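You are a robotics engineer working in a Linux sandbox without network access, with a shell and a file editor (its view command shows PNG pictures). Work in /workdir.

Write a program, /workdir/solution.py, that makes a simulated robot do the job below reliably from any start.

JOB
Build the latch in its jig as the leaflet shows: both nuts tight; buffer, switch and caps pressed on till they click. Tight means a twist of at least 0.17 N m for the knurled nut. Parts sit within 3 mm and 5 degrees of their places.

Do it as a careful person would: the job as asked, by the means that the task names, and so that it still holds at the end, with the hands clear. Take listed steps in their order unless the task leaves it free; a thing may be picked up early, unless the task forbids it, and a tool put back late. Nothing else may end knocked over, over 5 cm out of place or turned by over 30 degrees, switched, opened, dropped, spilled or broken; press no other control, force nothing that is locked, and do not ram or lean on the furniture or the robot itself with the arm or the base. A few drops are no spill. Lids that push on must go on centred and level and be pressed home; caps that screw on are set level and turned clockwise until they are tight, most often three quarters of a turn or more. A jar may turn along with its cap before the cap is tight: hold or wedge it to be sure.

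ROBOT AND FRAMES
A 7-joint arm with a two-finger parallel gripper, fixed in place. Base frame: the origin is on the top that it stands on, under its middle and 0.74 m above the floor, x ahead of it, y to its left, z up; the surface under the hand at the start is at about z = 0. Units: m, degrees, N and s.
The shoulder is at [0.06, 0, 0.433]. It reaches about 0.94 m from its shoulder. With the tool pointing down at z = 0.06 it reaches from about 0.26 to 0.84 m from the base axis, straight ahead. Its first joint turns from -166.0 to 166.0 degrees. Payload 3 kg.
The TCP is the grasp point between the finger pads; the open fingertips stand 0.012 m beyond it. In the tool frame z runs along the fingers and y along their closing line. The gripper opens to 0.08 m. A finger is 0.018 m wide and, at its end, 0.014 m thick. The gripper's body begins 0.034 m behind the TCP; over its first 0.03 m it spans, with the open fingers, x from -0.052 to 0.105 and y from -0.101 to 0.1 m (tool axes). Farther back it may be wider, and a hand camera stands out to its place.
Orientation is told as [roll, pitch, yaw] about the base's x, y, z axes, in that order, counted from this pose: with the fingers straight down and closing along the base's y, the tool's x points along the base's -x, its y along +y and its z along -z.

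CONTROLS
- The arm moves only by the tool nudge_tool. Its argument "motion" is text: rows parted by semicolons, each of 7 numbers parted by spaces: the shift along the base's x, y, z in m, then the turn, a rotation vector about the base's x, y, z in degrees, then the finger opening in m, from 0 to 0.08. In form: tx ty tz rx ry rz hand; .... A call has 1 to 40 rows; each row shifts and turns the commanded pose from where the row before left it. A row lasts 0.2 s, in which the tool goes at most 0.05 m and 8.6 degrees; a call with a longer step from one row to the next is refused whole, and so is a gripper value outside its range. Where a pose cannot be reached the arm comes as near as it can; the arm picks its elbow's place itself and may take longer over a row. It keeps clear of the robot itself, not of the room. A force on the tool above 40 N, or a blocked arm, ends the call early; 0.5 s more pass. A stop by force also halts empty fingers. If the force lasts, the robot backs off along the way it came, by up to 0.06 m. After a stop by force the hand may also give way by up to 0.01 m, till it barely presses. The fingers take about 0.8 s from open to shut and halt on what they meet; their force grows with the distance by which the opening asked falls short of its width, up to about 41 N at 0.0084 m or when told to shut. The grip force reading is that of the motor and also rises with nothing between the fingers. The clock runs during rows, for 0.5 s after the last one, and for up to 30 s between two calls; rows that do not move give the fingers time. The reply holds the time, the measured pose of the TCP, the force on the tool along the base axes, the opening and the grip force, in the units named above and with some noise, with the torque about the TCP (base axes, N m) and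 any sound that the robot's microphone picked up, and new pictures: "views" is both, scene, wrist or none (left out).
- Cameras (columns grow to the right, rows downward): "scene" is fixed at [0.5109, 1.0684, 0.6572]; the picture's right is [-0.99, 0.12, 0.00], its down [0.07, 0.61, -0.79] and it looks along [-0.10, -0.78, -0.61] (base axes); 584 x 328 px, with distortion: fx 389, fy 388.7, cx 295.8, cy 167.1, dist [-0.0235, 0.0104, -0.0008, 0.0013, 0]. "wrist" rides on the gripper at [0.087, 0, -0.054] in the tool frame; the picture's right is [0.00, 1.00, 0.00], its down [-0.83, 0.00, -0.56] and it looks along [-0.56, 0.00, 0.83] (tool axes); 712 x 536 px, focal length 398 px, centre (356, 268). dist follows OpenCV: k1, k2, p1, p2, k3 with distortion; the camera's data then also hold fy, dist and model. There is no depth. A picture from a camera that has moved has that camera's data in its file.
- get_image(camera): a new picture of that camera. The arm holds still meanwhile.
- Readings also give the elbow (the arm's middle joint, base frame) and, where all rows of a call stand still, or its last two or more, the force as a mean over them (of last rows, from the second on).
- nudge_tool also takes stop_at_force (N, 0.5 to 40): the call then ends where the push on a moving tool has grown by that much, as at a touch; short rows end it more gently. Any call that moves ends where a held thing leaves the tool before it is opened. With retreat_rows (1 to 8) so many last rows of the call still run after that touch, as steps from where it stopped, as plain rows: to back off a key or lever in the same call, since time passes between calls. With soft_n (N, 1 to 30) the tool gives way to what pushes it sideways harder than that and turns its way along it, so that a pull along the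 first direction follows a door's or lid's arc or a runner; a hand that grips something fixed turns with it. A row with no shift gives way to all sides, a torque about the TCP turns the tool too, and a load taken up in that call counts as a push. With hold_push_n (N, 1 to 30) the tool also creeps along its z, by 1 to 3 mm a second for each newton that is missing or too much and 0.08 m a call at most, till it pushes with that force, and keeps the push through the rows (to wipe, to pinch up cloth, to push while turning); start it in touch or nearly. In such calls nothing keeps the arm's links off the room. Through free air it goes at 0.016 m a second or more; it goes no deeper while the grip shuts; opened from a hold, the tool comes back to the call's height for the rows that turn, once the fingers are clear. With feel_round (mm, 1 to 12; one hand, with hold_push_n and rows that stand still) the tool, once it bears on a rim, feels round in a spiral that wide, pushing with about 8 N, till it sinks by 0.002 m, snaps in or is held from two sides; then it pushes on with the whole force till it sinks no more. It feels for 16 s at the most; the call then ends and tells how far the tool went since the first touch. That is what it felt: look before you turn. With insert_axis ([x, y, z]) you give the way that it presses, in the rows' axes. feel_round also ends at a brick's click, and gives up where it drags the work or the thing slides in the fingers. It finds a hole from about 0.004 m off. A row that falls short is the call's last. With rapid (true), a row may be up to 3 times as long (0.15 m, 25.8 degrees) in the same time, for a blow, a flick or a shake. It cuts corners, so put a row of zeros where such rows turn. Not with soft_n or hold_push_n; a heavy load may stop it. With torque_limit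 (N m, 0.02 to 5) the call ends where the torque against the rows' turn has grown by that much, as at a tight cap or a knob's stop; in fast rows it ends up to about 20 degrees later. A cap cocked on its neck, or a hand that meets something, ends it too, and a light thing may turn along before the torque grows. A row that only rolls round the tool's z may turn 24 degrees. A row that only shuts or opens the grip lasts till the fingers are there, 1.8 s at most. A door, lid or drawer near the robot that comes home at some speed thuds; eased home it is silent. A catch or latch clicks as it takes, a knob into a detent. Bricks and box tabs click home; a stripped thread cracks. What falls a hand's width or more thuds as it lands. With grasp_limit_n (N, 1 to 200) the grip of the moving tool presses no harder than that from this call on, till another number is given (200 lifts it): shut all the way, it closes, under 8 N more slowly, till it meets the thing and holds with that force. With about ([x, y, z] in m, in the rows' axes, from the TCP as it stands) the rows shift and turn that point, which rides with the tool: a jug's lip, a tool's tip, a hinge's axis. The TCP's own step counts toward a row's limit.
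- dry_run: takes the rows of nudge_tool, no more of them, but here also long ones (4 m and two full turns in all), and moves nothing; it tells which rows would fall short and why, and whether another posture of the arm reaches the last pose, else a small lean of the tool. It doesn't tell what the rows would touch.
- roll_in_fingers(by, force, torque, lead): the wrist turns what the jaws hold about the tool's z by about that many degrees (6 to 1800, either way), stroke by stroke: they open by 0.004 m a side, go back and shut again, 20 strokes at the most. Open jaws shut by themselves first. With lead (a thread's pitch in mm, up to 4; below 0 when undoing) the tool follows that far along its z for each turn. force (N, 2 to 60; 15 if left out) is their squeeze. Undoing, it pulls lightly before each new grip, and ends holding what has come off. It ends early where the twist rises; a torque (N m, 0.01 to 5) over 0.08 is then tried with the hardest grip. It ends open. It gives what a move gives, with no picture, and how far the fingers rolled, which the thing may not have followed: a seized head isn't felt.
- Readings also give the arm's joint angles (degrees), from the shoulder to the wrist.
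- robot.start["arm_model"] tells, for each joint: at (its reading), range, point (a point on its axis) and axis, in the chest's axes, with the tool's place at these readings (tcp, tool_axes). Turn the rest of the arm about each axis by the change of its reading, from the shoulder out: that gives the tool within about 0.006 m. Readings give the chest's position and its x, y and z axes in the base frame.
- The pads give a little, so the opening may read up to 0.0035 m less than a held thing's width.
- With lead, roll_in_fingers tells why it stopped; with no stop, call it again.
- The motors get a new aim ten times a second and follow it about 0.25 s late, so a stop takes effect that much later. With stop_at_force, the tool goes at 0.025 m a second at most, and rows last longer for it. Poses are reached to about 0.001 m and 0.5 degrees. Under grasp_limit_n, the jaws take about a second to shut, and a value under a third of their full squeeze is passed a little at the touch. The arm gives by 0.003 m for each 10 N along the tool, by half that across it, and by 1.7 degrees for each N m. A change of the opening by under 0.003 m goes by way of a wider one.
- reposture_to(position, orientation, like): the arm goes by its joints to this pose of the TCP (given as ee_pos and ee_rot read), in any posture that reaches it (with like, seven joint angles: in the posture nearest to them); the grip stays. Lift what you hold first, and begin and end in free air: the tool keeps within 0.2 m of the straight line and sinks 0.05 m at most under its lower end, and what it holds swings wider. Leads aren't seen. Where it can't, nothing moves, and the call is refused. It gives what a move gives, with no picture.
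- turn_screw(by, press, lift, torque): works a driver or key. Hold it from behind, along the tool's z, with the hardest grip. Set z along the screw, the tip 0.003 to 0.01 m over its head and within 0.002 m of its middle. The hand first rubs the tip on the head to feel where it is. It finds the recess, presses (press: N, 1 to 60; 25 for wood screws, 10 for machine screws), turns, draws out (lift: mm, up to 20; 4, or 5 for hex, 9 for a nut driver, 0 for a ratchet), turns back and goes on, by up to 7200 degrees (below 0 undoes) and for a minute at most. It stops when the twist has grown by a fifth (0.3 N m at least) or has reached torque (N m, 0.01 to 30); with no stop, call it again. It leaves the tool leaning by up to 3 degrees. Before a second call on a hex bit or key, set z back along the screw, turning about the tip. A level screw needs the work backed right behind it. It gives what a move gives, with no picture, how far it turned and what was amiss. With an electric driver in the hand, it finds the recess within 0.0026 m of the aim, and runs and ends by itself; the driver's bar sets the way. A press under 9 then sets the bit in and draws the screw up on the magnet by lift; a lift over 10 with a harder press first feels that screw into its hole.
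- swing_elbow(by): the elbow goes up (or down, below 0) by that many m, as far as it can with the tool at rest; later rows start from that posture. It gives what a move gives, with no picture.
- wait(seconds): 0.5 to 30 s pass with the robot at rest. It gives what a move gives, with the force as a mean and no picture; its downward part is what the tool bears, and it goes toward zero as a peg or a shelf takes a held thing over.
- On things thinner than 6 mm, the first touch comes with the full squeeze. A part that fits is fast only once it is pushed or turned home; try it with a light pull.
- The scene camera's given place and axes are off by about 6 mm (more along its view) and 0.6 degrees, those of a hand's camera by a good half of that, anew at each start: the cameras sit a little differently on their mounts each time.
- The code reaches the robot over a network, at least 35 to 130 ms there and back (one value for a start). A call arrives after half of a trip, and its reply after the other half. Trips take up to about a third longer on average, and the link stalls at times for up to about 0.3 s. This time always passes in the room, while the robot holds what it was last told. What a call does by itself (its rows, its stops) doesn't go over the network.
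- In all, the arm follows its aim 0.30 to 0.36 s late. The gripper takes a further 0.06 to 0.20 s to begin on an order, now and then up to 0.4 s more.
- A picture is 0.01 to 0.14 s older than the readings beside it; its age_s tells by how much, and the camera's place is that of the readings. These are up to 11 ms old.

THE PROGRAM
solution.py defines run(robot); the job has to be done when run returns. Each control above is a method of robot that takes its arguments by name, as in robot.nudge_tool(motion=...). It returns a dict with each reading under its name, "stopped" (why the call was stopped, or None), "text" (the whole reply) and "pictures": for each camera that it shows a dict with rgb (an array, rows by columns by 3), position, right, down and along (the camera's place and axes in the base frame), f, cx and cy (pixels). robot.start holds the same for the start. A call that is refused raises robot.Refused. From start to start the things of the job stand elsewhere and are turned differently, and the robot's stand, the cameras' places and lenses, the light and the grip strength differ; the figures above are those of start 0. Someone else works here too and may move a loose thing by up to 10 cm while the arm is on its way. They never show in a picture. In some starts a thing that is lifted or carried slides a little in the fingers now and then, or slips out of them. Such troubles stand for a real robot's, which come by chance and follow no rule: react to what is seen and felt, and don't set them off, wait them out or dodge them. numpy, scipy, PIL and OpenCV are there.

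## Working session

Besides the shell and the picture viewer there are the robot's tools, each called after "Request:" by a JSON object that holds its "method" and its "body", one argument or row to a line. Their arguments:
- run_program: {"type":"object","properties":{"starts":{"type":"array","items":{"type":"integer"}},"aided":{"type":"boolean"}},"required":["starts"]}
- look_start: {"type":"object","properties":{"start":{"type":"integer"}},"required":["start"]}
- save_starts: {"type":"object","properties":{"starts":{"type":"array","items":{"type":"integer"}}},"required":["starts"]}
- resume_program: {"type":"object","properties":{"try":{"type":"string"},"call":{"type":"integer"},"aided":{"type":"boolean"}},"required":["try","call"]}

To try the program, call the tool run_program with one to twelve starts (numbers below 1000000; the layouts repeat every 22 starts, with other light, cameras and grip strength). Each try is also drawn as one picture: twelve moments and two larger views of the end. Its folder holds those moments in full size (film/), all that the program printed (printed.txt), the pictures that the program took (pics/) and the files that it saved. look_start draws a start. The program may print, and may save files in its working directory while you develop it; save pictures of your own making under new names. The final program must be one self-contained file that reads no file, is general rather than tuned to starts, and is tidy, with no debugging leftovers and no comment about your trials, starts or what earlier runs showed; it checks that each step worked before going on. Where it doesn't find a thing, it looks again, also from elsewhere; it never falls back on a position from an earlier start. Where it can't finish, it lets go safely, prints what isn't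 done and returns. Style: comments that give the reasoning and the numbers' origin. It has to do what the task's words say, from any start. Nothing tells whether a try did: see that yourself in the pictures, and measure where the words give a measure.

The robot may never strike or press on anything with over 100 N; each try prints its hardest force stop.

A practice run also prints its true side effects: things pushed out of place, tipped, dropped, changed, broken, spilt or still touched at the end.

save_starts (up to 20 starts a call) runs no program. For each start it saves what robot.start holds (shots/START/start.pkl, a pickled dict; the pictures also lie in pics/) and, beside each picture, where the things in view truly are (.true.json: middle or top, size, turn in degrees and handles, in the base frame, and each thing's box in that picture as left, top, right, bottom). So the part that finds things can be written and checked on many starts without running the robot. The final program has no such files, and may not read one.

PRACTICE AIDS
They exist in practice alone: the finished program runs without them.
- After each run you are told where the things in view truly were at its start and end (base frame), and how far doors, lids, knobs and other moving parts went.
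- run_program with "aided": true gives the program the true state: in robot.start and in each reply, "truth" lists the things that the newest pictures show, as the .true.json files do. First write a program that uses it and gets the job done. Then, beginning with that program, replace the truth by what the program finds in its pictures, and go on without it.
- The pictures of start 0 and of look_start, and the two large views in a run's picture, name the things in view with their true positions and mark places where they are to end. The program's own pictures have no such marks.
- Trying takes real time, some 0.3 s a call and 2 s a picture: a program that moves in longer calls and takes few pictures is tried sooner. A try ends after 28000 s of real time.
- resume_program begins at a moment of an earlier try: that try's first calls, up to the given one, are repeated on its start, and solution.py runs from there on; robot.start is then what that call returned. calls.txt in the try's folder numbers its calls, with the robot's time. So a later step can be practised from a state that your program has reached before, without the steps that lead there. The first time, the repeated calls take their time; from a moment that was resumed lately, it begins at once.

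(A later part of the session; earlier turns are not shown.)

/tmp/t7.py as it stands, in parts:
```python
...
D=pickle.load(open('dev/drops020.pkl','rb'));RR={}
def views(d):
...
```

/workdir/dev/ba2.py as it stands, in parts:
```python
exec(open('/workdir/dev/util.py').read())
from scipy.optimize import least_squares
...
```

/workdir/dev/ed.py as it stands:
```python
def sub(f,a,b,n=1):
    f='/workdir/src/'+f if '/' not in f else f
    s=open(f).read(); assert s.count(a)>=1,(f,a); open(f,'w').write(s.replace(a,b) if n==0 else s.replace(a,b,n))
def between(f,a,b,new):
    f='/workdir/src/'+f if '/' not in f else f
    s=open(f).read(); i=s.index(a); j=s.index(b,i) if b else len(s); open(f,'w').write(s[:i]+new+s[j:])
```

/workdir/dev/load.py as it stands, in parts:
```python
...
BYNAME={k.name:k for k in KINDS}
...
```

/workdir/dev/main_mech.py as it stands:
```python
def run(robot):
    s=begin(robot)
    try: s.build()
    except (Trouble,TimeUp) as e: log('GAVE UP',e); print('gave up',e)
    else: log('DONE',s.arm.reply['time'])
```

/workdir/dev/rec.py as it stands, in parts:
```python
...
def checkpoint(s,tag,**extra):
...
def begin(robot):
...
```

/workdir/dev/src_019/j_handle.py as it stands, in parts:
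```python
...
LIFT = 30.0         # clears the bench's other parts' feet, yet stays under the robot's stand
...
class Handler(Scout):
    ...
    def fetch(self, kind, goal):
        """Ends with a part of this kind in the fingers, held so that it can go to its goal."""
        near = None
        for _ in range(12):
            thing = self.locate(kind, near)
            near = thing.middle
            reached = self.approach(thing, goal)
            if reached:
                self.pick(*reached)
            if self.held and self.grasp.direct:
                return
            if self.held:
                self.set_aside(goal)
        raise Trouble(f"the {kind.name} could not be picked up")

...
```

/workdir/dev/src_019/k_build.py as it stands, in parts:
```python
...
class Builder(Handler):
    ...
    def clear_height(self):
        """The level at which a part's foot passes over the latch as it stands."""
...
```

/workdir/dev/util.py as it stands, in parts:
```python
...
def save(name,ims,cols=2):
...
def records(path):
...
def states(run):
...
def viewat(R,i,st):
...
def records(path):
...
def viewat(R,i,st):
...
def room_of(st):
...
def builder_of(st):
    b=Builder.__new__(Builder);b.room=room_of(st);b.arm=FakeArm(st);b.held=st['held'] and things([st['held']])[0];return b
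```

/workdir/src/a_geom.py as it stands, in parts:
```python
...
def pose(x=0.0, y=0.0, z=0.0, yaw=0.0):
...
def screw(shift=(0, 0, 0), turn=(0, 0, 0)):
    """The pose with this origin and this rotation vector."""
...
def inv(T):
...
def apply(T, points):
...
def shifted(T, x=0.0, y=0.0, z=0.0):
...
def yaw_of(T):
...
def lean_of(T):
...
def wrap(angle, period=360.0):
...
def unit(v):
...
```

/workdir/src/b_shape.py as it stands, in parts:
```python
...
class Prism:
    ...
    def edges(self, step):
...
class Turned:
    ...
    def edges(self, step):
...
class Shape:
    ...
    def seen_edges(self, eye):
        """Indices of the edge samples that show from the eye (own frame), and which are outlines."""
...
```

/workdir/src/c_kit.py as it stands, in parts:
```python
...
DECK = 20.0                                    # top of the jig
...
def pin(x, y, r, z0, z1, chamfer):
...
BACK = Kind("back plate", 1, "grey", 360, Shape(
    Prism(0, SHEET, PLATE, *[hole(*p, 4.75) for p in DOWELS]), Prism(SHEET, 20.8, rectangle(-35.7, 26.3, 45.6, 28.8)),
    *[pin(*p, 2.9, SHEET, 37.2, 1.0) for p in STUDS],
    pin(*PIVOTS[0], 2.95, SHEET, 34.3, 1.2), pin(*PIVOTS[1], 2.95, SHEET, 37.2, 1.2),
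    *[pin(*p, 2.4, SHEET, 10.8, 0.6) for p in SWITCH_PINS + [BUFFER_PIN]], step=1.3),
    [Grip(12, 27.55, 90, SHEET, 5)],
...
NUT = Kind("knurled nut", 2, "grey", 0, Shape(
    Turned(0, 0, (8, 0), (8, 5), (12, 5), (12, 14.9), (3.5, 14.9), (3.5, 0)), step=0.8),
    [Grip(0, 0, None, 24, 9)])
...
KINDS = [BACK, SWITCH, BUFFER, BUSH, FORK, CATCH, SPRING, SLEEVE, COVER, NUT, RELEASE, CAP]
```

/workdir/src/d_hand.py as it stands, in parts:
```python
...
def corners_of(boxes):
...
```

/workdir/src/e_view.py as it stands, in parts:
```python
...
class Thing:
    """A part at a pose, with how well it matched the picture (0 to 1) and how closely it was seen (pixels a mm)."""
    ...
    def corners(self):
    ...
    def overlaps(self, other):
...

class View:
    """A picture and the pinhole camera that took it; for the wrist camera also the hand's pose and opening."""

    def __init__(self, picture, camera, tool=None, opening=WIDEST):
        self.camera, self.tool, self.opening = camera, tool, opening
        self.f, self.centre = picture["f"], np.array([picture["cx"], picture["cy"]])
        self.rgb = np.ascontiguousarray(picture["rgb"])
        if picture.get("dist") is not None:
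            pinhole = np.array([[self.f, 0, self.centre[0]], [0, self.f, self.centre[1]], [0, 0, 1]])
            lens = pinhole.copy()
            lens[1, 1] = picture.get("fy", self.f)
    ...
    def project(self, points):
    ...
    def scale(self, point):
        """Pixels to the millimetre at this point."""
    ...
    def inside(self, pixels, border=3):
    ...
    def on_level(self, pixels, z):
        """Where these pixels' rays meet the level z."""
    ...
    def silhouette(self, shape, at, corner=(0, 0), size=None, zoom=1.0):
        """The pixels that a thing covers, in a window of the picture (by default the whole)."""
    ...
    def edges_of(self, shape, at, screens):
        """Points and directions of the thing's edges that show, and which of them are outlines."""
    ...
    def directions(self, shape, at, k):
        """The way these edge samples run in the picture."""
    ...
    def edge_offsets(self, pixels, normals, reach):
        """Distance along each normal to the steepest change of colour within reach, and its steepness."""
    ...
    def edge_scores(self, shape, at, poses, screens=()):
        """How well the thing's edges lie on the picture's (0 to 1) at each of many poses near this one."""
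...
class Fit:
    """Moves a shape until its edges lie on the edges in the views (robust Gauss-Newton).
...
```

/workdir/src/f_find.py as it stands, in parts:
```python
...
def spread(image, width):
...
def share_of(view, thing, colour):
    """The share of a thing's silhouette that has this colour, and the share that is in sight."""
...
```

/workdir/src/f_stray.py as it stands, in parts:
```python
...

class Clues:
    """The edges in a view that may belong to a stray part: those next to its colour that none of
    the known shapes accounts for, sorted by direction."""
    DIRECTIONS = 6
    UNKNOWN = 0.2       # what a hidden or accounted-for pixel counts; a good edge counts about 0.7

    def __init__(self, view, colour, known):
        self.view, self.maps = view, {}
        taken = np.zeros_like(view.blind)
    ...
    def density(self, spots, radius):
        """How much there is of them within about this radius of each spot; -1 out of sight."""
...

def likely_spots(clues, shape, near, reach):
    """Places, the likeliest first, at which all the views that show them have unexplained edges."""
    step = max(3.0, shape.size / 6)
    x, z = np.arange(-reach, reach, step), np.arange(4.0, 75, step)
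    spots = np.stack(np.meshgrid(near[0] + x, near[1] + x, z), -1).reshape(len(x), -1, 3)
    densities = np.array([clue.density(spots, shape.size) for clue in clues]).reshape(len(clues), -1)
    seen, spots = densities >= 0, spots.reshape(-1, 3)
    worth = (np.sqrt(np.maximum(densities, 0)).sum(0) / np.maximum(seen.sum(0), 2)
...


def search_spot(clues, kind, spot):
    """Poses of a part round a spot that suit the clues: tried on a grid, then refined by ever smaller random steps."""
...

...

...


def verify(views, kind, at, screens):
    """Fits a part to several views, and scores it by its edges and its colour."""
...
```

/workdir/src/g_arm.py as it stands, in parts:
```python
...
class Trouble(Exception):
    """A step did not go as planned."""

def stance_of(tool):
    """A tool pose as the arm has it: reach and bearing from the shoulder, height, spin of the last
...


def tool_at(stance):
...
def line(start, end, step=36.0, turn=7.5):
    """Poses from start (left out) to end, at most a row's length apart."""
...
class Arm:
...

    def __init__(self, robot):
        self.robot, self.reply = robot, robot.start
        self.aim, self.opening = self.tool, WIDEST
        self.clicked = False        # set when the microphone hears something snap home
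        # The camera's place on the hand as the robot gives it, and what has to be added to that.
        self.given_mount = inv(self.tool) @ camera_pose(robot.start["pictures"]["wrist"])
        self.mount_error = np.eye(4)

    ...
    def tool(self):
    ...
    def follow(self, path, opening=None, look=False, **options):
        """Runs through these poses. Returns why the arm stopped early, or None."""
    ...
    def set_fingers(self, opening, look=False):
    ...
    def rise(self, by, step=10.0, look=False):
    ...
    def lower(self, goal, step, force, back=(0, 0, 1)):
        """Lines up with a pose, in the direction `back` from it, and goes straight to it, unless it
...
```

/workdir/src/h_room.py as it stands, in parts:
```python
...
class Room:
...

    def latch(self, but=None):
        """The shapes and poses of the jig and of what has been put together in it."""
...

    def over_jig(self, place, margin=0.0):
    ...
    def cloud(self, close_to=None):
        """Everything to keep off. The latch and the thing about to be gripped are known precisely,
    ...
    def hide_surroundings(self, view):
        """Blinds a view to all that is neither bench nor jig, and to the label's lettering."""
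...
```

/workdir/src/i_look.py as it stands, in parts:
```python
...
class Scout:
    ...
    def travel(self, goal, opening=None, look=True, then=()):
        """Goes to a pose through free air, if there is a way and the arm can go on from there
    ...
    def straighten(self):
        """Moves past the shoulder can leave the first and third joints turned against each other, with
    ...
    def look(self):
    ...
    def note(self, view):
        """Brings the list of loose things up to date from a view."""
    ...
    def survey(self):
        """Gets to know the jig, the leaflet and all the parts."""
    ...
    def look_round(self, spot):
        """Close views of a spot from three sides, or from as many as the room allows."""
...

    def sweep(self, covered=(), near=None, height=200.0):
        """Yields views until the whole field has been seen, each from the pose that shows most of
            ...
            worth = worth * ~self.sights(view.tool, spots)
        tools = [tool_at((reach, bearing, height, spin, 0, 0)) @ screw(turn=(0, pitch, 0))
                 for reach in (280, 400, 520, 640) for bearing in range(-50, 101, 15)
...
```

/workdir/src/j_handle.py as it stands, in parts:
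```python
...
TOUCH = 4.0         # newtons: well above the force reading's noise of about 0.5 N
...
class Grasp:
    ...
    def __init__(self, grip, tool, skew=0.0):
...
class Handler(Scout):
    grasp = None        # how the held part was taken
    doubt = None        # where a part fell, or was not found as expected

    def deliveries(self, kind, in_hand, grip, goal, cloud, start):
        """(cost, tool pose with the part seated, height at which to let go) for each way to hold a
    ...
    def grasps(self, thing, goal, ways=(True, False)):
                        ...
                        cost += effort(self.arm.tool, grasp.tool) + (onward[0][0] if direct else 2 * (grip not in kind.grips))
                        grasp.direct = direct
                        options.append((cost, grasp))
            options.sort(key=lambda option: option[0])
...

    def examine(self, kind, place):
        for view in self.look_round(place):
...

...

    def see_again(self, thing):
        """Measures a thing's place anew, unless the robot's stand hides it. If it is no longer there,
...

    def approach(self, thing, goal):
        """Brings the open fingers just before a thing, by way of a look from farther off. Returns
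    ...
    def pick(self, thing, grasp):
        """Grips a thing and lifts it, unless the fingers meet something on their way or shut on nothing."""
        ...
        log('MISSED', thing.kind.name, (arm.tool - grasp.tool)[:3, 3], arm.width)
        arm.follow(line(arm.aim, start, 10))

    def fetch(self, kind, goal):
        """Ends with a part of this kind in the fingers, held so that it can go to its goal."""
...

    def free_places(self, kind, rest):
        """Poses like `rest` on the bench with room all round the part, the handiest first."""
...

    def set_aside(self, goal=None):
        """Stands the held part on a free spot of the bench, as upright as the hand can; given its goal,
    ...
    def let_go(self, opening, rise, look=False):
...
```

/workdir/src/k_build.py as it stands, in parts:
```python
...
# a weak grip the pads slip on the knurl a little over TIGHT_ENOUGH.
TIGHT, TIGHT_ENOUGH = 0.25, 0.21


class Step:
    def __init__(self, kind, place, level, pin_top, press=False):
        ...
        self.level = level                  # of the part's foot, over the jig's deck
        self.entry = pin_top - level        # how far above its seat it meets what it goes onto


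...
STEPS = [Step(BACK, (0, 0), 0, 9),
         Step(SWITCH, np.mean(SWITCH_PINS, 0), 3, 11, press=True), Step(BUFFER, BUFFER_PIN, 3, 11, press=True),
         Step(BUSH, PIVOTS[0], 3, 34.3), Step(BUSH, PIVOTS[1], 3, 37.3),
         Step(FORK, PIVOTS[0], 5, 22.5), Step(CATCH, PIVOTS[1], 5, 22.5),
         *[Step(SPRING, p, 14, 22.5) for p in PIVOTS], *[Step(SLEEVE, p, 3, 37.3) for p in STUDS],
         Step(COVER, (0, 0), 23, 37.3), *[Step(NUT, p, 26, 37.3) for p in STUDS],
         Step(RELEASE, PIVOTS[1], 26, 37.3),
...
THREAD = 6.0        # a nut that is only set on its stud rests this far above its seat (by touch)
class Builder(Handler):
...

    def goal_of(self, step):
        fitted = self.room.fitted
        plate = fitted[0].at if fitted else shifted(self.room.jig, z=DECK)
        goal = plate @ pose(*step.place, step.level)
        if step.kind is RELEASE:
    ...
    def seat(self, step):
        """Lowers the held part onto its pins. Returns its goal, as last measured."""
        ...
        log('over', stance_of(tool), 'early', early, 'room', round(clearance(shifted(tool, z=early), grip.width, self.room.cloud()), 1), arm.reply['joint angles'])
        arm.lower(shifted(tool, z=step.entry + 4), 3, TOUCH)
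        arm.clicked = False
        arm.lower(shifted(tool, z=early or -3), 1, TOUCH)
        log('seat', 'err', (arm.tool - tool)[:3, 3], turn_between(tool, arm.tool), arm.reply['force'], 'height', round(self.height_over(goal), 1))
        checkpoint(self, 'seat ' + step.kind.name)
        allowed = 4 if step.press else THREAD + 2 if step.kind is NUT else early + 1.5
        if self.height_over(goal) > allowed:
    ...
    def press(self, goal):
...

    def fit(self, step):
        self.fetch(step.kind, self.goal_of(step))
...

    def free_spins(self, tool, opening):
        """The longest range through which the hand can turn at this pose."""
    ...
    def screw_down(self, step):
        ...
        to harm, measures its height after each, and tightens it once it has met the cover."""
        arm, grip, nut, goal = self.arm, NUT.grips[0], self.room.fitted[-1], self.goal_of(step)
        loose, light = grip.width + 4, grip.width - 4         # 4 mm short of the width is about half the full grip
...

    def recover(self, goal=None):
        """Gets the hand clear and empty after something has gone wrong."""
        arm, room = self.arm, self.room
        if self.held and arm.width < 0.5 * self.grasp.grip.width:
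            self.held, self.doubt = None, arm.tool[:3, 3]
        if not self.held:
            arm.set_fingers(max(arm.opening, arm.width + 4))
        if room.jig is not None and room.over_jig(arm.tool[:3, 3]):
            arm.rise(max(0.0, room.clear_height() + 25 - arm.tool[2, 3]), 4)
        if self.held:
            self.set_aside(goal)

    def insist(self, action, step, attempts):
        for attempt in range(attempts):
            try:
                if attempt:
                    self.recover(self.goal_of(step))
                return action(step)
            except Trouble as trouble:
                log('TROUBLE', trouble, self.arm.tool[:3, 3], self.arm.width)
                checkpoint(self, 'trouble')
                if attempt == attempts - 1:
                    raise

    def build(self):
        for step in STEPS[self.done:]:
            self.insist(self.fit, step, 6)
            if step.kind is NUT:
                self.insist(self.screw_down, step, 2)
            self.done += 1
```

```bash
cd /workdir; cat > /tmp/t9.py <<'E'
exec(open('/tmp/t7.py').read().split("if __name__")[0])
ims=[]
for k in (12,28):
    d=D[k];st=d['st'];kind=KINDS[st['kind']];V=views(d);room=room_of(st);t0=time.time()
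    for v in V: room.hide_surroundings(v)
    known=room.latch()+[(t.kind.shape,t.at) for t in room.loose]
    C=[Clues(v,kind.colour,known) for v in V];c=np.array(d['truth']['centre'])*1000
    print(k,kind.name,c,d['truth']['tilt'],st['where'],apply(inv(room.jig),c))
    print([ (s-c).round().tolist() for s in itertools.islice(likely_spots(C,kind.shape,st['where'],170),8)])
    T=sorted([verify(V,kind,at,room.latch()) for at in search_spot(C,kind,c)],key=lambda t:-t.score)
    print([(t.middle-c,round(lean_of(t.at)),round(t.score,2)) for t in T[:3]])
    for v,cl in zip(V,C):
        p=v.project(c);h=int(30*v.scale(c));im=v.rgb.copy()
        ims.append(cv2.resize(cv2.getRectSubPix(im,(2*h,2*h),tuple(p)),(200,200),interpolation=cv2.INTER_CUBIC))
        im[cl.taken]=im[cl.taken]//3
        ims.append(cv2.resize(cv2.getRectSubPix(im,(2*h,2*h),tuple(p)),(200,200),interpolation=cv2.INTER_CUBIC))
save('pics/q1.png',ims,6)
E
OMP_NUM_THREADS=1 python3 /tmp/t9.py
```

```text
12 coil spring [599. 172.  27.] 0 [587.3 160.6  84.4] [-45.57  21.7   27.  ]
[[-176.0, 83.0, -23.0], [-149.0, 77.0, -8.0], [-155.0, 86.0, -20.0], [-143.0, 68.0, 4.0], [-167.0, 77.0, -14.0], [-167.0, 89.0, -23.0], [-134.0, 62.0, 13.0], [-158.0, 71.0, -5.0]]
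[(array([-0.06,  0.  ,  0.05]), 1, np.float64(0.82)), (array([-0.06, -0.  ,  0.04]), 1, np.float64(0.82)), (array([-0.3 ,  0.02,  0.73]), 7, np.float64(0.69))]
28 spacer sleeve [372. 392.   7.] 90 [443.3 390.5  69.4] [   9.21 -244.12    7.  ]
[[63.0, -172.0, 15.0], [63.0, -160.0, 24.0], [51.0, -172.0, 15.0], [-6.0, 2.0, 0.0], [42.0, -136.0, 48.0], [39.0, -120.0, 60.0], [63.0, -148.0, 36.0], [75.0, -172.0, 18.0]]
[(array([-0.13, -0.27,  0.13]), 91, np.float64(0.74)), (array([-0.13, -0.27,  0.14]), 89, np.float64(0.74)), (array([-0.12, -0.27,  0.14]), 91, np.float64(0.73))]
```

View /workdir/pics/q1.png

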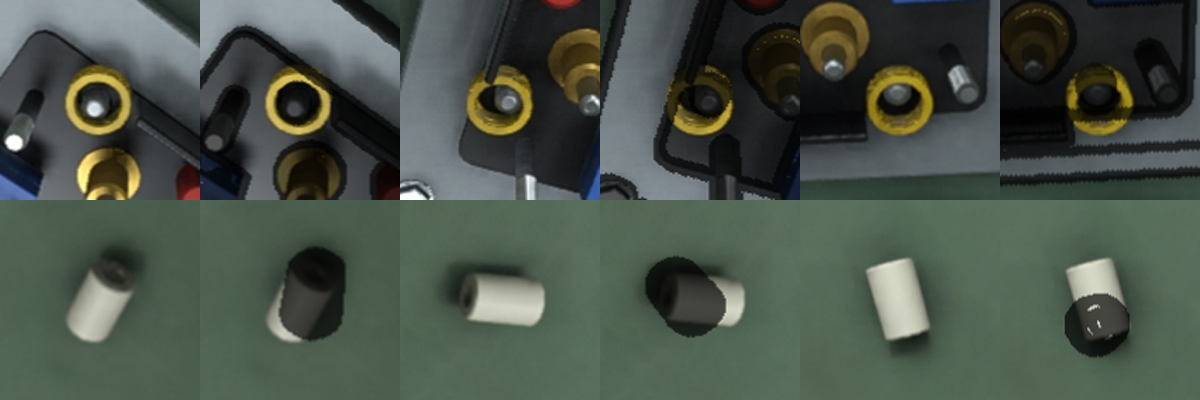

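```bash
cd /workdir; cp -r src dev/src_020; cat > /tmp/e1.py <<'E'
exec(open('/workdir/dev/ed.py').read())
between('f_stray.py','def likely_spots','def search_spot','''def likely_spots(clues, shape, near, reach=170.0):
    """Places round `near`, the likeliest first, at which all the views that show them have unexplained edges."""
    step = max(3.0, shape.size / 6)
    x, z = np.arange(-reach, reach, step), np.arange(4.0, 75, step)
    spots = np.stack(np.meshgrid(near[0] + x, near[1] + x, z), -1).reshape(len(x), -1, 3)
    densities = np.array([clue.density(spots, shape.size) for clue in clues]).reshape(len(clues), -1)
    seen, spots = densities >= 0, spots.reshape(-1, 3)
    worth = (np.sqrt(np.maximum(densities, 0)).sum(0) / np.maximum(seen.sum(0), 2)
             * np.where(seen, densities, 1).min(0) ** 0.25 * (seen.sum(0) >= min(2, len(clues))))
    worth /= 1 + np.square(np.linalg.norm((spots - near)[:, :2], axis=1) / 120)
    while worth.max() > 0.01:
        spot = spots[np.argmax(worth)]
        yield spot
        worth[np.linalg.norm((spots - spot) * (1, 1, 0.4), axis=1) < 1.2 * shape.size] = 0


''')
open('/workdir/src/f_stray.py','a').write('''

def brought_to_rest(views, thing, screens):
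    """Pictures leave a small part's lean open by several degrees, but one that lies still does so on a
    face of its hull. Returns the part lying so, unless that suits the views clearly worse."""
    kind, shape, at = thing.kind, thing.kind.shape, thing.at
    if kind.reversible and lean_of(at) > 90:
        at = at @ screw((0, 0, shape.low[2] + shape.high[2]), (180, 0, 0))
    faces = ConvexHull(shape.hull).equations
    normals = faces[:, :3] @ at[:3, :3].T
    angles = np.degrees(np.arccos(np.clip(-normals[:, 2], -1, 1)))
    i = np.argmin(-faces @ np.r_[shape.middle, 1] + 0.05 * angles + 100 * (angles > 15))
    centre = pose(*thing.middle)
    rest = centre @ screw(turn=unit(np.cross(normals[i], (0, 0, -1))) * angles[i]) @ inv(centre) @ at
    foot = rest[2, 3] if lean_of(rest) < 1 else apply(rest, shape.hull)[:, 2].min()
    on_bench = foot < 2.5
    rest = Fit(views, shape, shifted(rest, z=-foot * on_bench), (2, 2, 0 if on_bench else 2, 0, 0, 6),
               reaches=(3, 2, 1.5), screens=screens).at
    score = likeness(views, kind, rest, screens)
    return Thing(kind, rest, max(score, thing.score), 2.0) if score > thing.score - 0.08 else Thing(kind, at, thing.score, 2.0)


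def find_stray(views, kind, near, latch, others):
    """A part of this kind, however it lies, that is none of the `others` and no part of the latch; or None."""
    clues = [Clues(view, kind.colour, latch + [(thing.kind.shape, thing.at) for thing in others]) for view in views]
    for spot in itertools.islice(likely_spots(clues, kind.shape, near), 4):
        thing = max((verify(views, kind, at, latch) for at in search_spot(clues, kind, spot)), key=lambda thing: thing.score)
        log('  stray', kind.name, spot.round(), thing.middle, round(lean_of(thing.at)), round(thing.score, 2))
        if thing.score > LIKE and not any(other.kind is kind and np.linalg.norm(other.middle - thing.middle) < 4 for other in others):
            return brought_to_rest(views, thing, latch)
    return None


def odd_patches(view, kind, others):
    """Places on the bench where a view has a patch of a kind's colour, and of about its size, that none of the `others` covers."""
    covered = view.blind.copy()
    for thing in others:
        if view.inside(view.project(thing.middle), -100):
            covered |= spread(view.silhouette(thing.kind.shape, thing.at), 3)
    mask = cv2.morphologyEx((view.colours[kind.colour] > covered).astype(np.uint8), cv2.MORPH_OPEN, np.ones((3, 3)))
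    _, _, boxes, middles = cv2.connectedComponentsWithStats(mask)
    for area, middle in zip(boxes[1:, 4], middles[1:]):
        place = view.on_level(middle, 8)
        if view.scale(place) > 0.7 and 0.25 < area / view.scale(place) ** 2 / kind.shape.area < 4:
            yield place
''')
between('f_stray.py','def verify(','def brought_to_rest','''def likeness(views, kind, at, screens):
    """How well a part's edges and colour show at this pose, from 0 to 1. One view alone earns only half."""
    shape, scores = kind.shape, []
    for view in views:
        k, _ = view.edges_of(shape, at, screens)
        if len(k) > 0.4 * len(shape.seen_edges(apply(inv(at), view.eye))[0]):
            pixels = view.project(apply(at, shape.points[k]))
            offsets, steepness = view.edge_offsets(pixels, view.directions(shape, at, k)[:, ::-1] * (1, -1), 2)
            colour = share_of(view, Thing(kind, at), view.colours[kind.colour])[0]
            scores.append(np.mean(steepness / (steepness + Fit.STEEP / 2) * np.exp(-0.5 * offsets ** 2)) * min(1, 0.4 + colour))
    return sum(scores) / max(len(scores), 2)


def verify(views, kind, at, screens):
    """Fits a part, free to move in all ways, to several views."""
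    at = Fit(views, kind.shape, at, (2, 2, 2, 6, 6, 6), reaches=(4, 3, 2, 2, 1.5), screens=screens).at
    at = Fit(views, kind.shape, at, (1, 1, 1, 3, 3, 3), reaches=(1.5, 1.5), screens=screens).at
    return Thing(kind, at, likeness(views, kind, at, screens), 2.0)


''')
sub('f_stray.py','class Clues:','''LIKE = 0.6      # the likeness of a true pose is mostly 0.65 to 0.85, that of a wrong one under 0.55


class Clues:''')
E
python3 /tmp/e1.py; cat > /tmp/t8.py <<'E'
exec(open('/tmp/t7.py').read().split("if __name__")[0])
L=[]
def log(*a): L.append(a)
sel=[int(a) for a in sys.argv[1:]] or range(len(D))
for k in sel:
    d=D[k];st=d['st'];kind=KINDS[st['kind']];V=views(d);room=room_of(st);t0=time.time();L.clear()
    for v in V: room.hide_surroundings(v)
    c=np.array(d['truth']['centre'])*1000 if d['truth'] else np.zeros(3)
    others=[t for t in room.loose if t.certain and np.linalg.norm(t.middle-c)>15]
    for e in D[:k]:
        if e['run']==d['run'] and e['truth'] and KINDS[e['st']['kind']].colour==kind.colour:
            for v in V: v.mask(np.array(e['truth']['centre'])*1000+corners_of(np.array([(-1,-1,-1),(1,1,1)]))*KINDS[e['st']['kind']].shape.size*0.75)
    t=find_stray(V,kind,st['where'],room.latch(),others)
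    print(k,kind.name,len(V),'true lean',d['truth'] and d['truth']['tilt'],f'{time.time()-t0:.0f}s',[l[-2:] for l in L],t and ((t.middle-c).round(1),round(lean_of(t.at)),round(t.corners[:,2].min(),1),t.stands,round(t.score,2)),flush=True)
E
sed -i 's/^np.set_printoptions(.*/np.set_printoptions(precision=2,suppress=True,linewidth=170,legacy="1.25")/' dev/load.py
(OMP_NUM_THREADS=1 python3 /tmp/t8.py $(seq 0 2 32) > /tmp/o1 2>&1 & OMP_NUM_THREADS=1 python3 /tmp/t8.py $(seq 1 2 31) > /tmp/o2 2>&1; wait); cat /tmp/o1 /tmp/o2 | sort -n
```

```text
0 spacer sleeve 3 true lean 90 2s [(92, 0.8)] (array([ 0.2, -0.4, -0.1]), 90, 0.0, False, 0.8)
1 knurled nut 3 true lean 171 3s [(169, 0.68)] (array([-0.6,  0.1,  0.6]), 169, 20.0, False, 0.68)
2 release lever 3 true lean 58 15s [(59, 0.69)] (array([-0.1, -0.3, -0.1]), 59, 21.5, False, 0.69)
3 flanged bush 3 true lean 101 3s [(100, 0.67)] (array([-0.6, -0.2, -0. ]), 102, 22.9, False, 0.67)
4 forked claw 3 true lean 25 10s [(25, 0.75)] (array([ 0.5, -0.2,  0.5]), 25, 0.2, False, 0.75)
5 coil spring 3 true lean 180 2s [(1, 0.78)] (array([-0.2, -0.5,  0.4]), 0, 0.2, True, 0.78)
6 coil spring 3 true lean 180 2s [(0, 0.83)] (array([-0.4, -0.2,  0.4]), 0, 0.2, True, 0.83)
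7 knurled nut 3 true lean 0 2s [(1, 0.67)] (array([-0.2, -0.7, -0.6]), 0, -0.0, True, 0.67)
8 knurled nut 3 true lean 180 2s [(179, 0.67)] (array([ 0.2, -0.6, -0.6]), 180, -0.0, False, 0.67)
9 release lever 3 true lean 0 14s [(0, 0.74)] (array([-0.3, -0.5, -0.7]), 0, 0.0, True, 0.74)
10 push cap 3 true lean None 2s [(1, 0.84)] (array([466. , 462.7,   7.4]), 0, 0.3, True, 0.84)
11 forked claw 3 true lean 180 9s [(179, 0.72)] (array([ 0.6, -0.2, -0.6]), 180, -0.0, False, 0.72)
12 coil spring 3 true lean 0 2s [(2, 0.81)] (array([-0.,  0.,  0.]), 0, 22.9, False, 0.82)
13 coil spring 3 true lean 147 2s [(34, 0.75)] (array([-0.1, -0.4, -0.7]), 34, -0.3, False, 0.75)
14 spacer sleeve 3 true lean 180 2s [(1, 0.79)] (array([-0. , -0.1, -0.2]), 0, 0.2, True, 0.79)
15 spacer sleeve 3 true lean 90 2s [(82, 0.71)] (array([ 0.3, -0.5, -0.1]), 90, -0.0, False, 0.71)
16 knurled nut 3 true lean 180 3s [(179, 0.73)] (array([-0.3, -0.2, -0.6]), 180, -0.0, False, 0.73)
17 knurled nut 3 true lean 180 2s [(175, 0.66)] (array([ 0. , -0.3, -0.6]), 180, -0.0, False, 0.66)
18 release lever 3 true lean 0 13s [(0, 0.76)] (array([ 0. ,  0.2, -0.8]), 0, -0.0, True, 0.76)
19 push cap 3 true lean 90 2s [(85, 0.73)] (array([ 0.5,  0.2, -0.2]), 90, 0.0, False, 0.77)
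20 push cap 3 true lean None 2s [(88, 0.74)] (array([409.2, 330.9,   7.8]), 90, -0.0, False, 0.74)
21 cover plate 3 true lean 0 8s [(0, 0.69)] (array([-0.7, -0.1, -0. ]), 0, -0.0, True, 0.69)
22 flanged bush 3 true lean 102 2s [(105, 0.63)] (array([-0.3,  0.9,  0. ]), 102, -0.0, False, 0.63)
23 pawl 3 true lean 7 10s [(8, 0.71)] (array([-0.7,  0. ,  0.4]), 8, 19.8, False, 0.71)
24 flanged bush 3 true lean 102 2s [(98, 0.64)] (array([-0. ,  0.5,  0. ]), 102, -0.0, False, 0.64)
25 coil spring 3 true lean 0 0s [] None
26 coil spring 3 true lean 0 2s [(0, 0.81)] (array([-0.4, -0.3,  0.3]), 0, 0.2, True, 0.81)
27 spacer sleeve 3 true lean 90 2s [(93, 0.73)] (array([-0.1,  0.6, -0.1]), 90, 0.0, False, 0.74)
28 spacer sleeve 3 true lean 90 2s [(89, 0.74)] (array([-0.2, -0.2, -0.1]), 90, 0.0, False, 0.74)
29 knurled nut 3 true lean 180 2s [(177, 0.65)] (array([-0. , -0.4, -0.6]), 180, -0.0, False, 0.65)
30 knurled nut 3 true lean 180 2s [(176, 0.66)] (array([ 0.2, -0.1, -0.6]), 180, -0.0, False, 0.66)
31 release lever 4 true lean 0 14s [(0, 0.76)] (array([-0.4, -0.2, -0.8]), 0, -0.0, True, 0.76)
32 push cap 3 true lean None 2s [(89, 0.83)] (array([422.4, 356.9,   7.8]), 90, 0.0, False, 0.83)
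```

```bash
cd /workdir; cat > /tmp/e2.py <<'E'
exec(open('/workdir/dev/ed.py').read())
between('f_stray.py','def find_stray','def odd_patches','''def find_stray(views, kind, near, latch, others):
    """The likeliest part of this kind, however it lies, that is none of the `others` and no part of the latch; or None."""
    clues = [Clues(view, kind.colour, latch + [(thing.kind.shape, thing.at) for thing in others]) for view in views]
    taken = [thing.middle for thing in others if thing.kind is kind] + [apply(at, shape.middle) for shape, at in latch if shape is kind.shape]
    best = Thing(kind, None, BARELY_LIKE)
    for spot in itertools.islice(likely_spots(clues, kind.shape, near), 4):
        for thing in (verify(views, kind, at, latch) for at in search_spot(clues, kind, spot)):
            if thing.score > best.score and all(np.linalg.norm(thing.middle - place) > 4 for place in taken):
                best = thing
        log('  stray', kind.name, spot.round(), best.at is not None and (best.middle, round(lean_of(best.at)), round(best.score, 2)))
        if best.score > LIKE:
            break
    return None if best.at is None else brought_to_rest(views, best, latch)


''')
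sub('f_stray.py','''LIKE = 0.6      # the likeness of a true pose is mostly 0.65 to 0.85, that of a wrong one under 0.55
''','''# The likeness of a true pose is mostly 0.65 to 0.85, and that of a wrong one under 0.55.
LIKE, BARELY_LIKE = 0.6, 0.5
''')
between('j_handle.py','    def examine(','    def see_again','''    def examine(self, kind, place, others):
        """Looks round a place for a part that is none of the `others`, and that may have fallen over."""
        room = self.room
        views = self.look_round(np.r_[place[:2], 10 + DECK * room.over_jig(place)])
        for view in views:
            room.hide_surroundings(view)
        thing = find_stray(views, kind, place, room.latch(), others) if views else None
        if thing and thing.score > LIKE:
            room.add(thing, others)
        for view in views:
            self.note(view)
        log('examined', kind.name, place.round(), len(views), thing and (thing.middle, round(lean_of(thing.at)), round(thing.score, 2), thing.stands))
        return thing

    def places_to_search(self, kind, near, others):
        """Where it was lost, where something like it has been seen, all over the bench, and on the latch."""
        room = self.room
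        if near is not None:
            yield near
        yield from [thing.middle for thing in room.loose
                    if thing.kind is kind and not any(thing.overlaps(other) for other in others)]
        for view in self.sweep(near=near):
            yield from odd_patches(self.note(view), kind, others)
        yield from apply(room.jig, [(-50, 0, DECK), (50, 0, DECK)])

    def search(self, kind, near):
        """Adds a missing part to the loose things, if it can be found. One view cannot tell a fallen
        part from a standing one, so each likely place is looked at from several sides."""
        others, tried, found = [thing for thing in self.room.loose if thing.certain], [], []
        for place in self.places_to_search(kind, near, others):
            if len(tried) < 12 and all(np.linalg.norm((place - other)[:2]) > 30 for other in tried):
                tried.append(place)
                thing = self.examine(kind, place, others)
                if thing and thing.score > LIKE:
                    return thing
                found += [thing] * bool(thing)
        thing = max(found, key=lambda thing: thing.score, default=None)
        if thing:
            self.room.add(thing, others)
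        return thing

    def locate(self, kind):
        """A loose thing of this kind. One that has fallen, or gone from its place, is searched for first."""
        room, near, self.doubt = self.room, self.doubt, None
        wanted = 1 if near is None else kind.count - sum(thing.kind is kind for thing in room.fitted)
        found = self.search(kind, near) if len(self.known(kind)) < wanted else None
        things = [thing for thing in room.loose if thing.kind is kind]
        if not things:
            raise Lost(f"no {kind.name} was found")
        return max(things, key=lambda thing: (bool(found) and thing.overlaps(found), thing.certain, thing.score))

''')
sub('g_arm.py','''def stance_of''','''class Lost(Trouble):
    """A part is nowhere to be seen, so that it is no use trying the step again."""


def stance_of''')
sub('h_room.py','''    def latch(self''','''    def add(self, thing, keep):
        """Adds a loose thing in place of whatever had been seen there, but for the things to keep."""
        self.loose = [other for other in self.loose if not other.overlaps(thing)
                      or any(kept.kind is other.kind and kept.overlaps(other) for kept in keep)] + [thing]

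    def latch(self''')
sub('i_look.py','def sweep(self, covered=(), near=None, height=200.0):','def sweep(self, covered=(), near=None):')
sub('i_look.py','tool_at((reach, bearing, height, spin, 0, 0)) @ screw(turn=(0, pitch, 0))','tool_at((reach, bearing, 200, spin, 0, 0)) @ screw(turn=(0, pitch, 0))')
E
python3 /tmp/e2.py
cat > /tmp/t10.py <<'E'
exec(open('/workdir/dev/util.py').read())
# height estimate of placed parts in the view after letting go
import collections
S=collections.defaultdict(list)
for run in sys.argv[1:]:
    R=records(run)
    for n,tag,st in states(run):
        if tag in BYNAME:
            room=room_of(st);t=room.fitted[-1];v=viewat(R,n,st);scr=room.latch(but=t)
            hs=np.arange(-3,16,0.25)
            sc=v.edge_scores(t.kind.shape,t.at,np.array([shifted(t.at,z=h) for h in hs]),scr)
            alt=[]
            for h in (3,6,9):
                f=Fit([v],t.kind.shape,shifted(t.at,z=h),(0.5,0.5,0,0,0,3 if t.kind.period else 0),reaches=(4,3,2,2),screens=scr);alt.append(f.support)
            f=Fit([v],t.kind.shape,t.at,(0.5,0.5,0,0,0,3 if t.kind.period else 0),reaches=(4,3,2,2),screens=scr)
            S[tag].append((hs[np.argmax(sc)],sc.max(),sc[hs>2].max(),f.support,max(alt),2*likeness([v],t.kind,t.at,scr)))
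for k,v in S.items():
    v=np.array(v);print(k,len(v),'h',v[:,0].min(),v[:,0].max(),'score',v[:,1].min().round(2),'margin',(v[:,1]-v[:,2]).min().round(2),'support',v[:,3].min().round(2),'wrong z support',v[:,4].max().round(2),'like',np.sort(v[:,5])[:3])
E
OMP_NUM_THREADS=1 python3 /tmp/t10.py 019_start23 019_start29 019_start30 020_start1 020_start20 020_start31 020_start33 020_start35 020_start40 020_start7
```

```text
Traceback (most recent call last):
  File "/tmp/t10.py", line 6, in <module>
    R=records(run)
  File "<string>", line 39, in records
FileNotFoundError: [Errno 2] No such file or directory: 'runs/019_start23/rec.pkl'
```

```bash
cd /workdir; ls runs/019_start23 | head; OMP_NUM_THREADS=1 python3 /tmp/t10.py 020_start1 020_start20 020_start31 020_start33 020_start35 020_start40 020_start7 020_start41 020_start43 020_start25
```

```text
calls.txt
film.png
log.txt
printed.txt
solution.py
states.pkl
back plate 10 h -0.5 0.5 score 0.56 margin 0.15 support 0.69 wrong z support 0.66 like [0.64 0.65 0.66]
sensor switch 10 h 0.0 0.25 score 0.66 margin 0.18 support 0.76 wrong z support 0.95 like [0.75 0.75 0.77]
rubber buffer 10 h 0.0 0.0 score 0.6 margin 0.13 support 0.93 wrong z support 0.98 like [0.71 0.73 0.75]
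flanged bush 17 h -0.25 0.25 score 0.58 margin 0.1 support 0.63 wrong z support 0.74 like [0.68 0.7  0.7 ]
forked claw 7 h -0.25 0.0 score 0.59 margin 0.17 support 0.55 wrong z support 0.64 like [0.6  0.61 0.62]
pawl 6 h 0.0 0.25 score 0.59 margin 0.14 support 0.67 wrong z support 0.89 like [0.68 0.72 0.75]
coil spring 12 h 0.0 0.25 score 0.67 margin 0.12 support 0.82 wrong z support 0.62 like [0.74 0.75 0.76]
spacer sleeve 8 h -0.25 0.0 score 0.71 margin 0.12 support 0.89 wrong z support 0.89 like [0.83 0.85 0.85]
cover plate 1 h -0.5 -0.5 score 0.68 margin 0.17 support 0.63 wrong z support 0.44 like [0.65]
```

```bash
cd /workdir; cat > /tmp/e3.py <<'E'
exec(open('/workdir/dev/ed.py').read())
between('f_stray.py','def find_stray','def odd_patches','''def find_stray(views, kind, near, latch, others, goal):
    """The likeliest part of this kind, however it lies, that is none of the `others` and no part of
    the latch; or None. It may well have slid down to its goal by itself, so that is tried first."""
    clues = [Clues(view, kind.colour, latch + [(thing.kind.shape, thing.at) for thing in others]) for view in views]
    taken = [thing.middle for thing in others if thing.kind is kind]
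    taken += [apply(at, shape.middle) for shape, at in latch if shape is kind.shape]
    spots, best = itertools.islice(likely_spots(clues, kind.shape, near), 4), None
    for poses in itertools.chain([[goal]], (search_spot(clues, kind, spot) for spot in spots)):
        things = [verify(views, kind, at, latch) for at in poses] + [best]
        best = max((thing for thing in things if thing and all(np.linalg.norm(thing.middle - place) > 4 for place in taken)),
                   key=lambda thing: thing.score, default=None)
        log('  stray', kind.name, best and (best.middle, round(lean_of(best.at)), round(best.score, 2)))
        if best and best.score > LIKE:
            break
    return brought_to_rest(views, best, latch) if best and best.score > BARELY_LIKE else None


''')
f='j_handle.py'
sub(f,'def examine(self, kind, place, others):','def examine(self, kind, place, others, goal):')
sub(f,'room.latch(), others) if views','room.latch(), others, goal) if views')
sub(f,'def search(self, kind, near):','def search(self, kind, near, goal):')
sub(f,'self.examine(kind, place, others)','self.examine(kind, place, others, goal)')
sub(f,'''                if thing and thing.score > LIKE:
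                    return thing
''','''                if thing and (thing.score > LIKE or thing.sits_at(goal)):
                    self.room.add(thing, others)
                    return thing
''')
sub(f,'''        if thing and thing.score > LIKE:
            room.add(thing, others)
        for view''','''        for view''')
sub(f,'def locate(self, kind):','def locate(self, kind, goal):')
sub(f,'self.search(kind, near) if','self.search(kind, near, goal) if')
between(f,'        found = self.search(kind, near, goal) if','    def see_again','''        found = self.search(kind, near, goal) if len(self.known(kind)) < wanted else None
        things = [found] if found else self.known(kind) or [thing for thing in room.loose if thing.kind is kind]
        if not things:
            raise Lost(f"no {kind.name} was found")
        return max(things, key=lambda thing: thing.score)

''')
between(f,'    def fetch(','    def free_places','''    def fetch(self, thing, goal):
        """Picks a thing up. Returns whether it can go to its goal the way it is held; if not, it has
        been put down in a better place, or else was not where it seemed to be."""
        self.straighten()
        grasp = self.approach(thing, goal)
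        if grasp:
            self.pick(thing, grasp)
        if not self.held:
            self.doubt = thing.middle
            return False
        # The back plate seldom finds room on the full bench, but the empty jig has room for any grasp.
        if grasp.direct or thing.kind is BACK and self.deliveries(BACK, self.held.at, grasp.grip, goal, self.room.cloud(), grasp.tool):
            return True
        self.set_aside(goal)
        return False

''')
sub('e_view.py','''

class View:''','''
    def sits_at(self, goal):
        """Whether it is at this pose, with something to spare of the job's 3 mm and 5 degrees."""
        off = inv(goal) @ self.at
        turn = wrap(yaw_of(off), self.kind.period) if self.kind.period else 0
        return np.linalg.norm(off[:3, 3]) < 2.2 and abs(turn) < 4 and lean_of(off) < 3


class View:''')
f='k_build.py'
sub(f,'''        arm.lower(shifted(tool, z=step.entry + 4), 3, TOUCH)
        arm.clicked = False
''','''        arm.clicked = False
        arm.lower(shifted(tool, z=step.entry + 4), 3, TOUCH)
''')
between(f,'    def fit(self','    def free_spins','''    def put_in(self, step):
        """Puts the held part in its place. Returns it as it is then seen there, or None if it is not."""
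        kind, latch = step.kind, self.room.latch
        goal = self.seat(step)
        if step.press:
            self.press(goal)
        at = self.arm.tool @ self.held.at
        self.let_go(self.arm.width + 4, self.room.clear_height() - goal[2, 3] + 15, look=True)
        # The camera looks aslant, so a part that has stuck on its way down shows as one that is off its pin.
        view = self.look()
        at = Fit([view], kind.shape, pose(*at[:2, 3], goal[2, 3], yaw_of(at)), (1, 1, 0, 0, 0, 3 if kind.period else 0),
                 reaches=(4, 3, 2, 2), screens=latch()).at
        thing = Thing(kind, at, likeness([view, view], kind, at, latch()))
        log('placed', kind.name, (inv(goal) @ at)[:2, 3], round(yaw_of(inv(goal) @ at), 2), 'like', round(thing.score, 2), self.arm.reply['time'])
        if step.press or thing.score > BARELY_LIKE and thing.sits_at(goal):
            return thing
        self.doubt = thing.middle
        return None

    def fit(self, step):
        """Gets a part into its place, by way of as many handlings as it takes to stand it up and to get at it."""
        for _ in range(10):
            goal = self.goal_of(step)
            thing = self.locate(step.kind, goal)
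            if thing.sits_at(goal) and not step.press:
                self.room.loose.remove(thing)
            else:
                thing = self.fetch(thing, goal) and self.put_in(step)
            if thing:
                self.room.fitted.append(thing)
                checkpoint(self, step.kind.name)
                return
        raise Trouble(f"the {step.kind.name} could not be put in its place")

''')
sub(f,'''    def goal_of(self, step):
''','''    def goal_of(self, step):
        """Where a part is to be let go."""
''')
sub(f,'goal = plate @ pose(*step.place, step.level)','goal = plate @ pose(*step.place, step.level + THREAD * (step.kind is NUT))')
sub(f,'''        arm.lower(shifted(tool, z=early or -3), 1, TOUCH)''','''        arm.lower(shifted(tool, z=early or -3), 1, TOUCH)''')
sub(f,'allowed = 4 if step.press else THREAD + 2 if step.kind is NUT else early + 1.5','allowed = 4 if step.press else early + 1.5')
sub(f,'self.entry = pin_top - level        #','self.entry = pin_top - level        #')
sub(f,'self.room.fitted[-1], self.goal_of(step)','self.room.fitted[-1], shifted(self.goal_of(step), z=-THREAD)')
between(f,'    def recover(',None,'''    def recover(self, goal=None):
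        """Gets the hand clear and empty after something has gone wrong."""
        arm, room = self.arm, self.room
        arm.set_fingers(arm.opening)        # gives them time to shut, if they have lost the part
        if self.held and arm.width < 0.5 * self.grasp.grip.width:
            self.held, self.doubt = None, arm.tool[:3, 3]
        if not self.held:
            arm.set_fingers(max(arm.opening, arm.width + 4))
        if room.jig is not None and room.over_jig(arm.tool[:3, 3]):
            arm.rise(max(0.0, room.clear_height() + 25 - arm.tool[2, 3]), 4)
        if self.held:
            self.set_aside(goal)

    def insist(self, action, step, attempts):
        for attempt in range(attempts):
            try:
                if attempt:
                    self.recover(self.goal_of(step))
                return action(step)
            except Trouble as trouble:
                log('TROUBLE', trouble, self.arm.tool[:3, 3], self.arm.width)
                checkpoint(self, 'trouble')
                if attempt == attempts - 1 or isinstance(trouble, Lost):
                    raise

    def build(self):
        for step in STEPS[self.done:]:
            self.insist(self.fit, step, 8)
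            if step.kind is NUT:
                self.insist(self.screw_down, step, 3)
            self.done += 1

    def withdraw(self):
        """Leaves the hand empty and well above the work."""
        arm = self.arm
        try:
            self.recover()
        except Trouble:
            # With no better place for it, a part is set down on whatever is under it.
            if self.held:
                arm.lower(shifted(arm.aim, z=-apply(arm.tool, self.held.corners)[:, 2].min()), 1, TOUCH)
                self.let_go(arm.width + 4, LIFT)
        if arm.tool[2, 3] < 150:
            self.travel(shifted(arm.aim, z=150 - arm.aim[2, 3]), look=False)
''')
open('/workdir/src/l_run.py','w').write('''def run(robot):
    builder = Builder(robot)
    for stage in (lambda: (builder.survey(), builder.build()), builder.withdraw):
        try:
            stage()
        except Trouble as trouble:
            print(f"Stopped: {trouble}.")
    left = [step.kind.name for step in STEPS[builder.done:]]
    print(f"Not done: {', '.join(left)}." if left else "The latch is built, with both nuts tight and all four clicks heard.")
''')
open('/workdir/dev/main_mech.py','w').write('''def run(robot):
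    try: s=begin(robot)
    except Trouble as e: log('GAVE UP survey',e); print('gave up',e); return
    try: s.build()
    except Trouble as e: log('GAVE UP',e); print('gave up',e)
    except TimeUp: return
    except Exception: log('CRASH',traceback.format_exc()); print('CRASH'); return
    else: log('DONE',s.arm.reply['time'])
    s.withdraw()
''')
E
python3 /tmp/e3.py; grep -n "entry\|THREAD" src/k_build.py; sed -n '/def examine/,/def see_again/p' src/j_handle.py
```

```text
14:        self.entry = pin_top - level        # how far above its seat it meets what it goes onto
26:THREAD = 6.0        # a nut that is only set on its stud rests this far above its seat (by touch)
36:        goal = plate @ pose(*step.place, step.level + THREAD * (step.kind is NUT))
74:        arm.lower(shifted(tool, z=step.entry + 4), 3, TOUCH)
146:        view, heights = self.look(), np.arange(-2, THREAD + 3, 0.1)
167:        arm, grip, nut, goal = self.arm, NUT.grips[0], self.room.fitted[-1], shifted(self.goal_of(step), z=-THREAD)
189:                arm.rise(-0.8 if height > THREAD - 1 else -0.3)
    def examine(self, kind, place, others, goal):
        """Looks round a place for a part that is none of the `others`, and that may have fallen over."""
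        room = self.room
        views = self.look_round(np.r_[place[:2], 10 + DECK * room.over_jig(place)])
        for view in views:
            room.hide_surroundings(view)
        thing = find_stray(views, kind, place, room.latch(), others, goal) if views else None
        for view in views:
            self.note(view)
        log('examined', kind.name, place.round(), len(views), thing and (thing.middle, round(lean_of(thing.at)), round(thing.score, 2), thing.stands))
        return thing

    def places_to_search(self, kind, near, others):
        """Where it was lost, where something like it has been seen, all over the bench, and on the latch."""
        room = self.room
        if near is not None:
            yield near
        yield from [thing.middle for thing in room.loose
                    if thing.kind is kind and not any(thing.overlaps(other) for other in others)]
        for view in self.sweep(near=near):
            yield from odd_patches(self.note(view), kind, others)
        yield from apply(room.jig, [(-50, 0, DECK), (50, 0, DECK)])

    def search(self, kind, near, goal):
        """Adds a missing part to the loose things, if it can be found. One view cannot tell a fallen
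        part from a standing one, so each likely place is looked at from several sides."""
        others, tried, found = [thing for thing in self.room.loose if thing.certain], [], []
        for place in self.places_to_search(kind, near, others):
            if len(tried) < 12 and all(np.linalg.norm((place - other)[:2]) > 30 for other in tried):
                tried.append(place)
                thing = self.examine(kind, place, others, goal)
                if thing and (thing.score > LIKE or thing.sits_at(goal)):
                    self.room.add(thing, others)
                    return thing
                found += [thing] * bool(thing)
        thing = max(found, key=lambda thing: thing.score, default=None)
        if thing:
            self.room.add(thing, others)
        return thing

    def locate(self, kind, goal):
        """A loose thing of this kind. One that has fallen, or gone from its place, is searched for first."""
        room, near, self.doubt = self.room, self.doubt, None
        wanted = 1 if near is None else kind.count - sum(thing.kind is kind for thing in room.fitted)
        found = self.search(kind, near, goal) if len(self.known(kind)) < wanted else None
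        things = [found] if found else self.known(kind) or [thing for thing in room.loose if thing.kind is kind]
        if not things:
            raise Lost(f"no {kind.name} was found")
        return max(things, key=lambda thing: thing.score)

    def see_again(self, thing):
```

```bash
cd /workdir; cat > /tmp/e4.py <<'E'
exec(open('/workdir/dev/ed.py').read())
for f in ('g_arm.py','j_handle.py','k_build.py'): sub(f,'Lost','Hopeless',0)
sub('g_arm.py','"""A part is nowhere to be seen, so that it is no use trying the step again."""','"""It is no use trying the step again."""')
f='k_build.py'
sub(f,'raise Trouble(f"the {step.kind.name} could not be put in its place")','raise Hopeless(f"the {step.kind.name} could not be put in its place")')
sub(f,'for _ in range(10):\n            goal','for _ in range(12):\n            goal')
sub(f,'goal = plate @ pose(*step.place, step.level + THREAD * (step.kind is NUT))','goal = plate @ pose(*step.place, step.level)')
sub(f,'''THREAD = 6.0        # a nut that is only set on its stud rests this far above its seat (by touch)
''','')
sub(f,'''TIGHT, TIGHT_ENOUGH = 0.25, 0.21
''','''TIGHT, TIGHT_ENOUGH = 0.25, 0.21
THREAD = 6.0        # a nut that is only set on its stud rests this far above its seat (by touch)
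''')
sub(f,'Step(NUT, p, 26, 37.3)','Step(NUT, p, 26 + THREAD, 37.3)')
f='j_handle.py'
sub(f,'''    grasp = None        # how the held part was taken
    doubt = None        # where a part fell, or was not found as expected
''','''    def __init__(self, robot):
        super().__init__(robot)
        self.grasp = None       # how the held part was taken
        self.doubt = None       # where a part fell, or was not found as expected
        self.misses = []        # tool poses at which the fingers met something or shut on nothing
''')
sub(f,'''                        grasp.direct = direct
''','''                        cost += 10 * sum(np.abs((grasp.tool - miss) * (20, 20, 20, 1)).max() < 5 for miss in self.misses)
                        grasp.direct = direct
''')
sub(f,'''        arm.follow(line(arm.aim, start, 10))

''','''        self.misses.append(grasp.tool)
        arm.follow(line(arm.aim, start, 10))

''')
sub('/workdir/dev/util.py','b=Builder.__new__(Builder);','b=Builder.__new__(Builder);b.misses=[];')
E
python3 /tmp/e4.py; ./build.sh dev/rec.py dev/main_mech.py; python3 -m pyflakes solution.py 2>/dev/null | head; for r in runs/020_start1 runs/020_start24 runs/020_start43 runs/019_start23; do ls -la --time-style=full-iso $r | awk '{print $6,$7,$9}' | sort | sed -n '2p;$p'; done
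```

```text
2146 solution.py
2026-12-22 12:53:10.276098705 solution.py
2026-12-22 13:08:25.553985672 .link
1970-01-01 00:00:00.000000000 calls.txt
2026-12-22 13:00:19.663974166 .
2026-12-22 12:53:03.512372009 solution.py
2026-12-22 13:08:21.734299956 .link
1970-01-01 00:00:00.000000000 calls.txt
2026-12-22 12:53:48.227991744 ..
```

```bash
cd /workdir; (setsid nohup bash -c 'while true; do echo $(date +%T) $(free -m | sed -n 2p) $(ps -eo rss,cmd --sort=-rss | sed -n 2,3p | cut -c1-60); sleep 30; done' > /tmp/mem.log 2>&1 &) ; sleep 1; cat /tmp/mem.log
```

```text
bash: line 60: setsid: command not found
```

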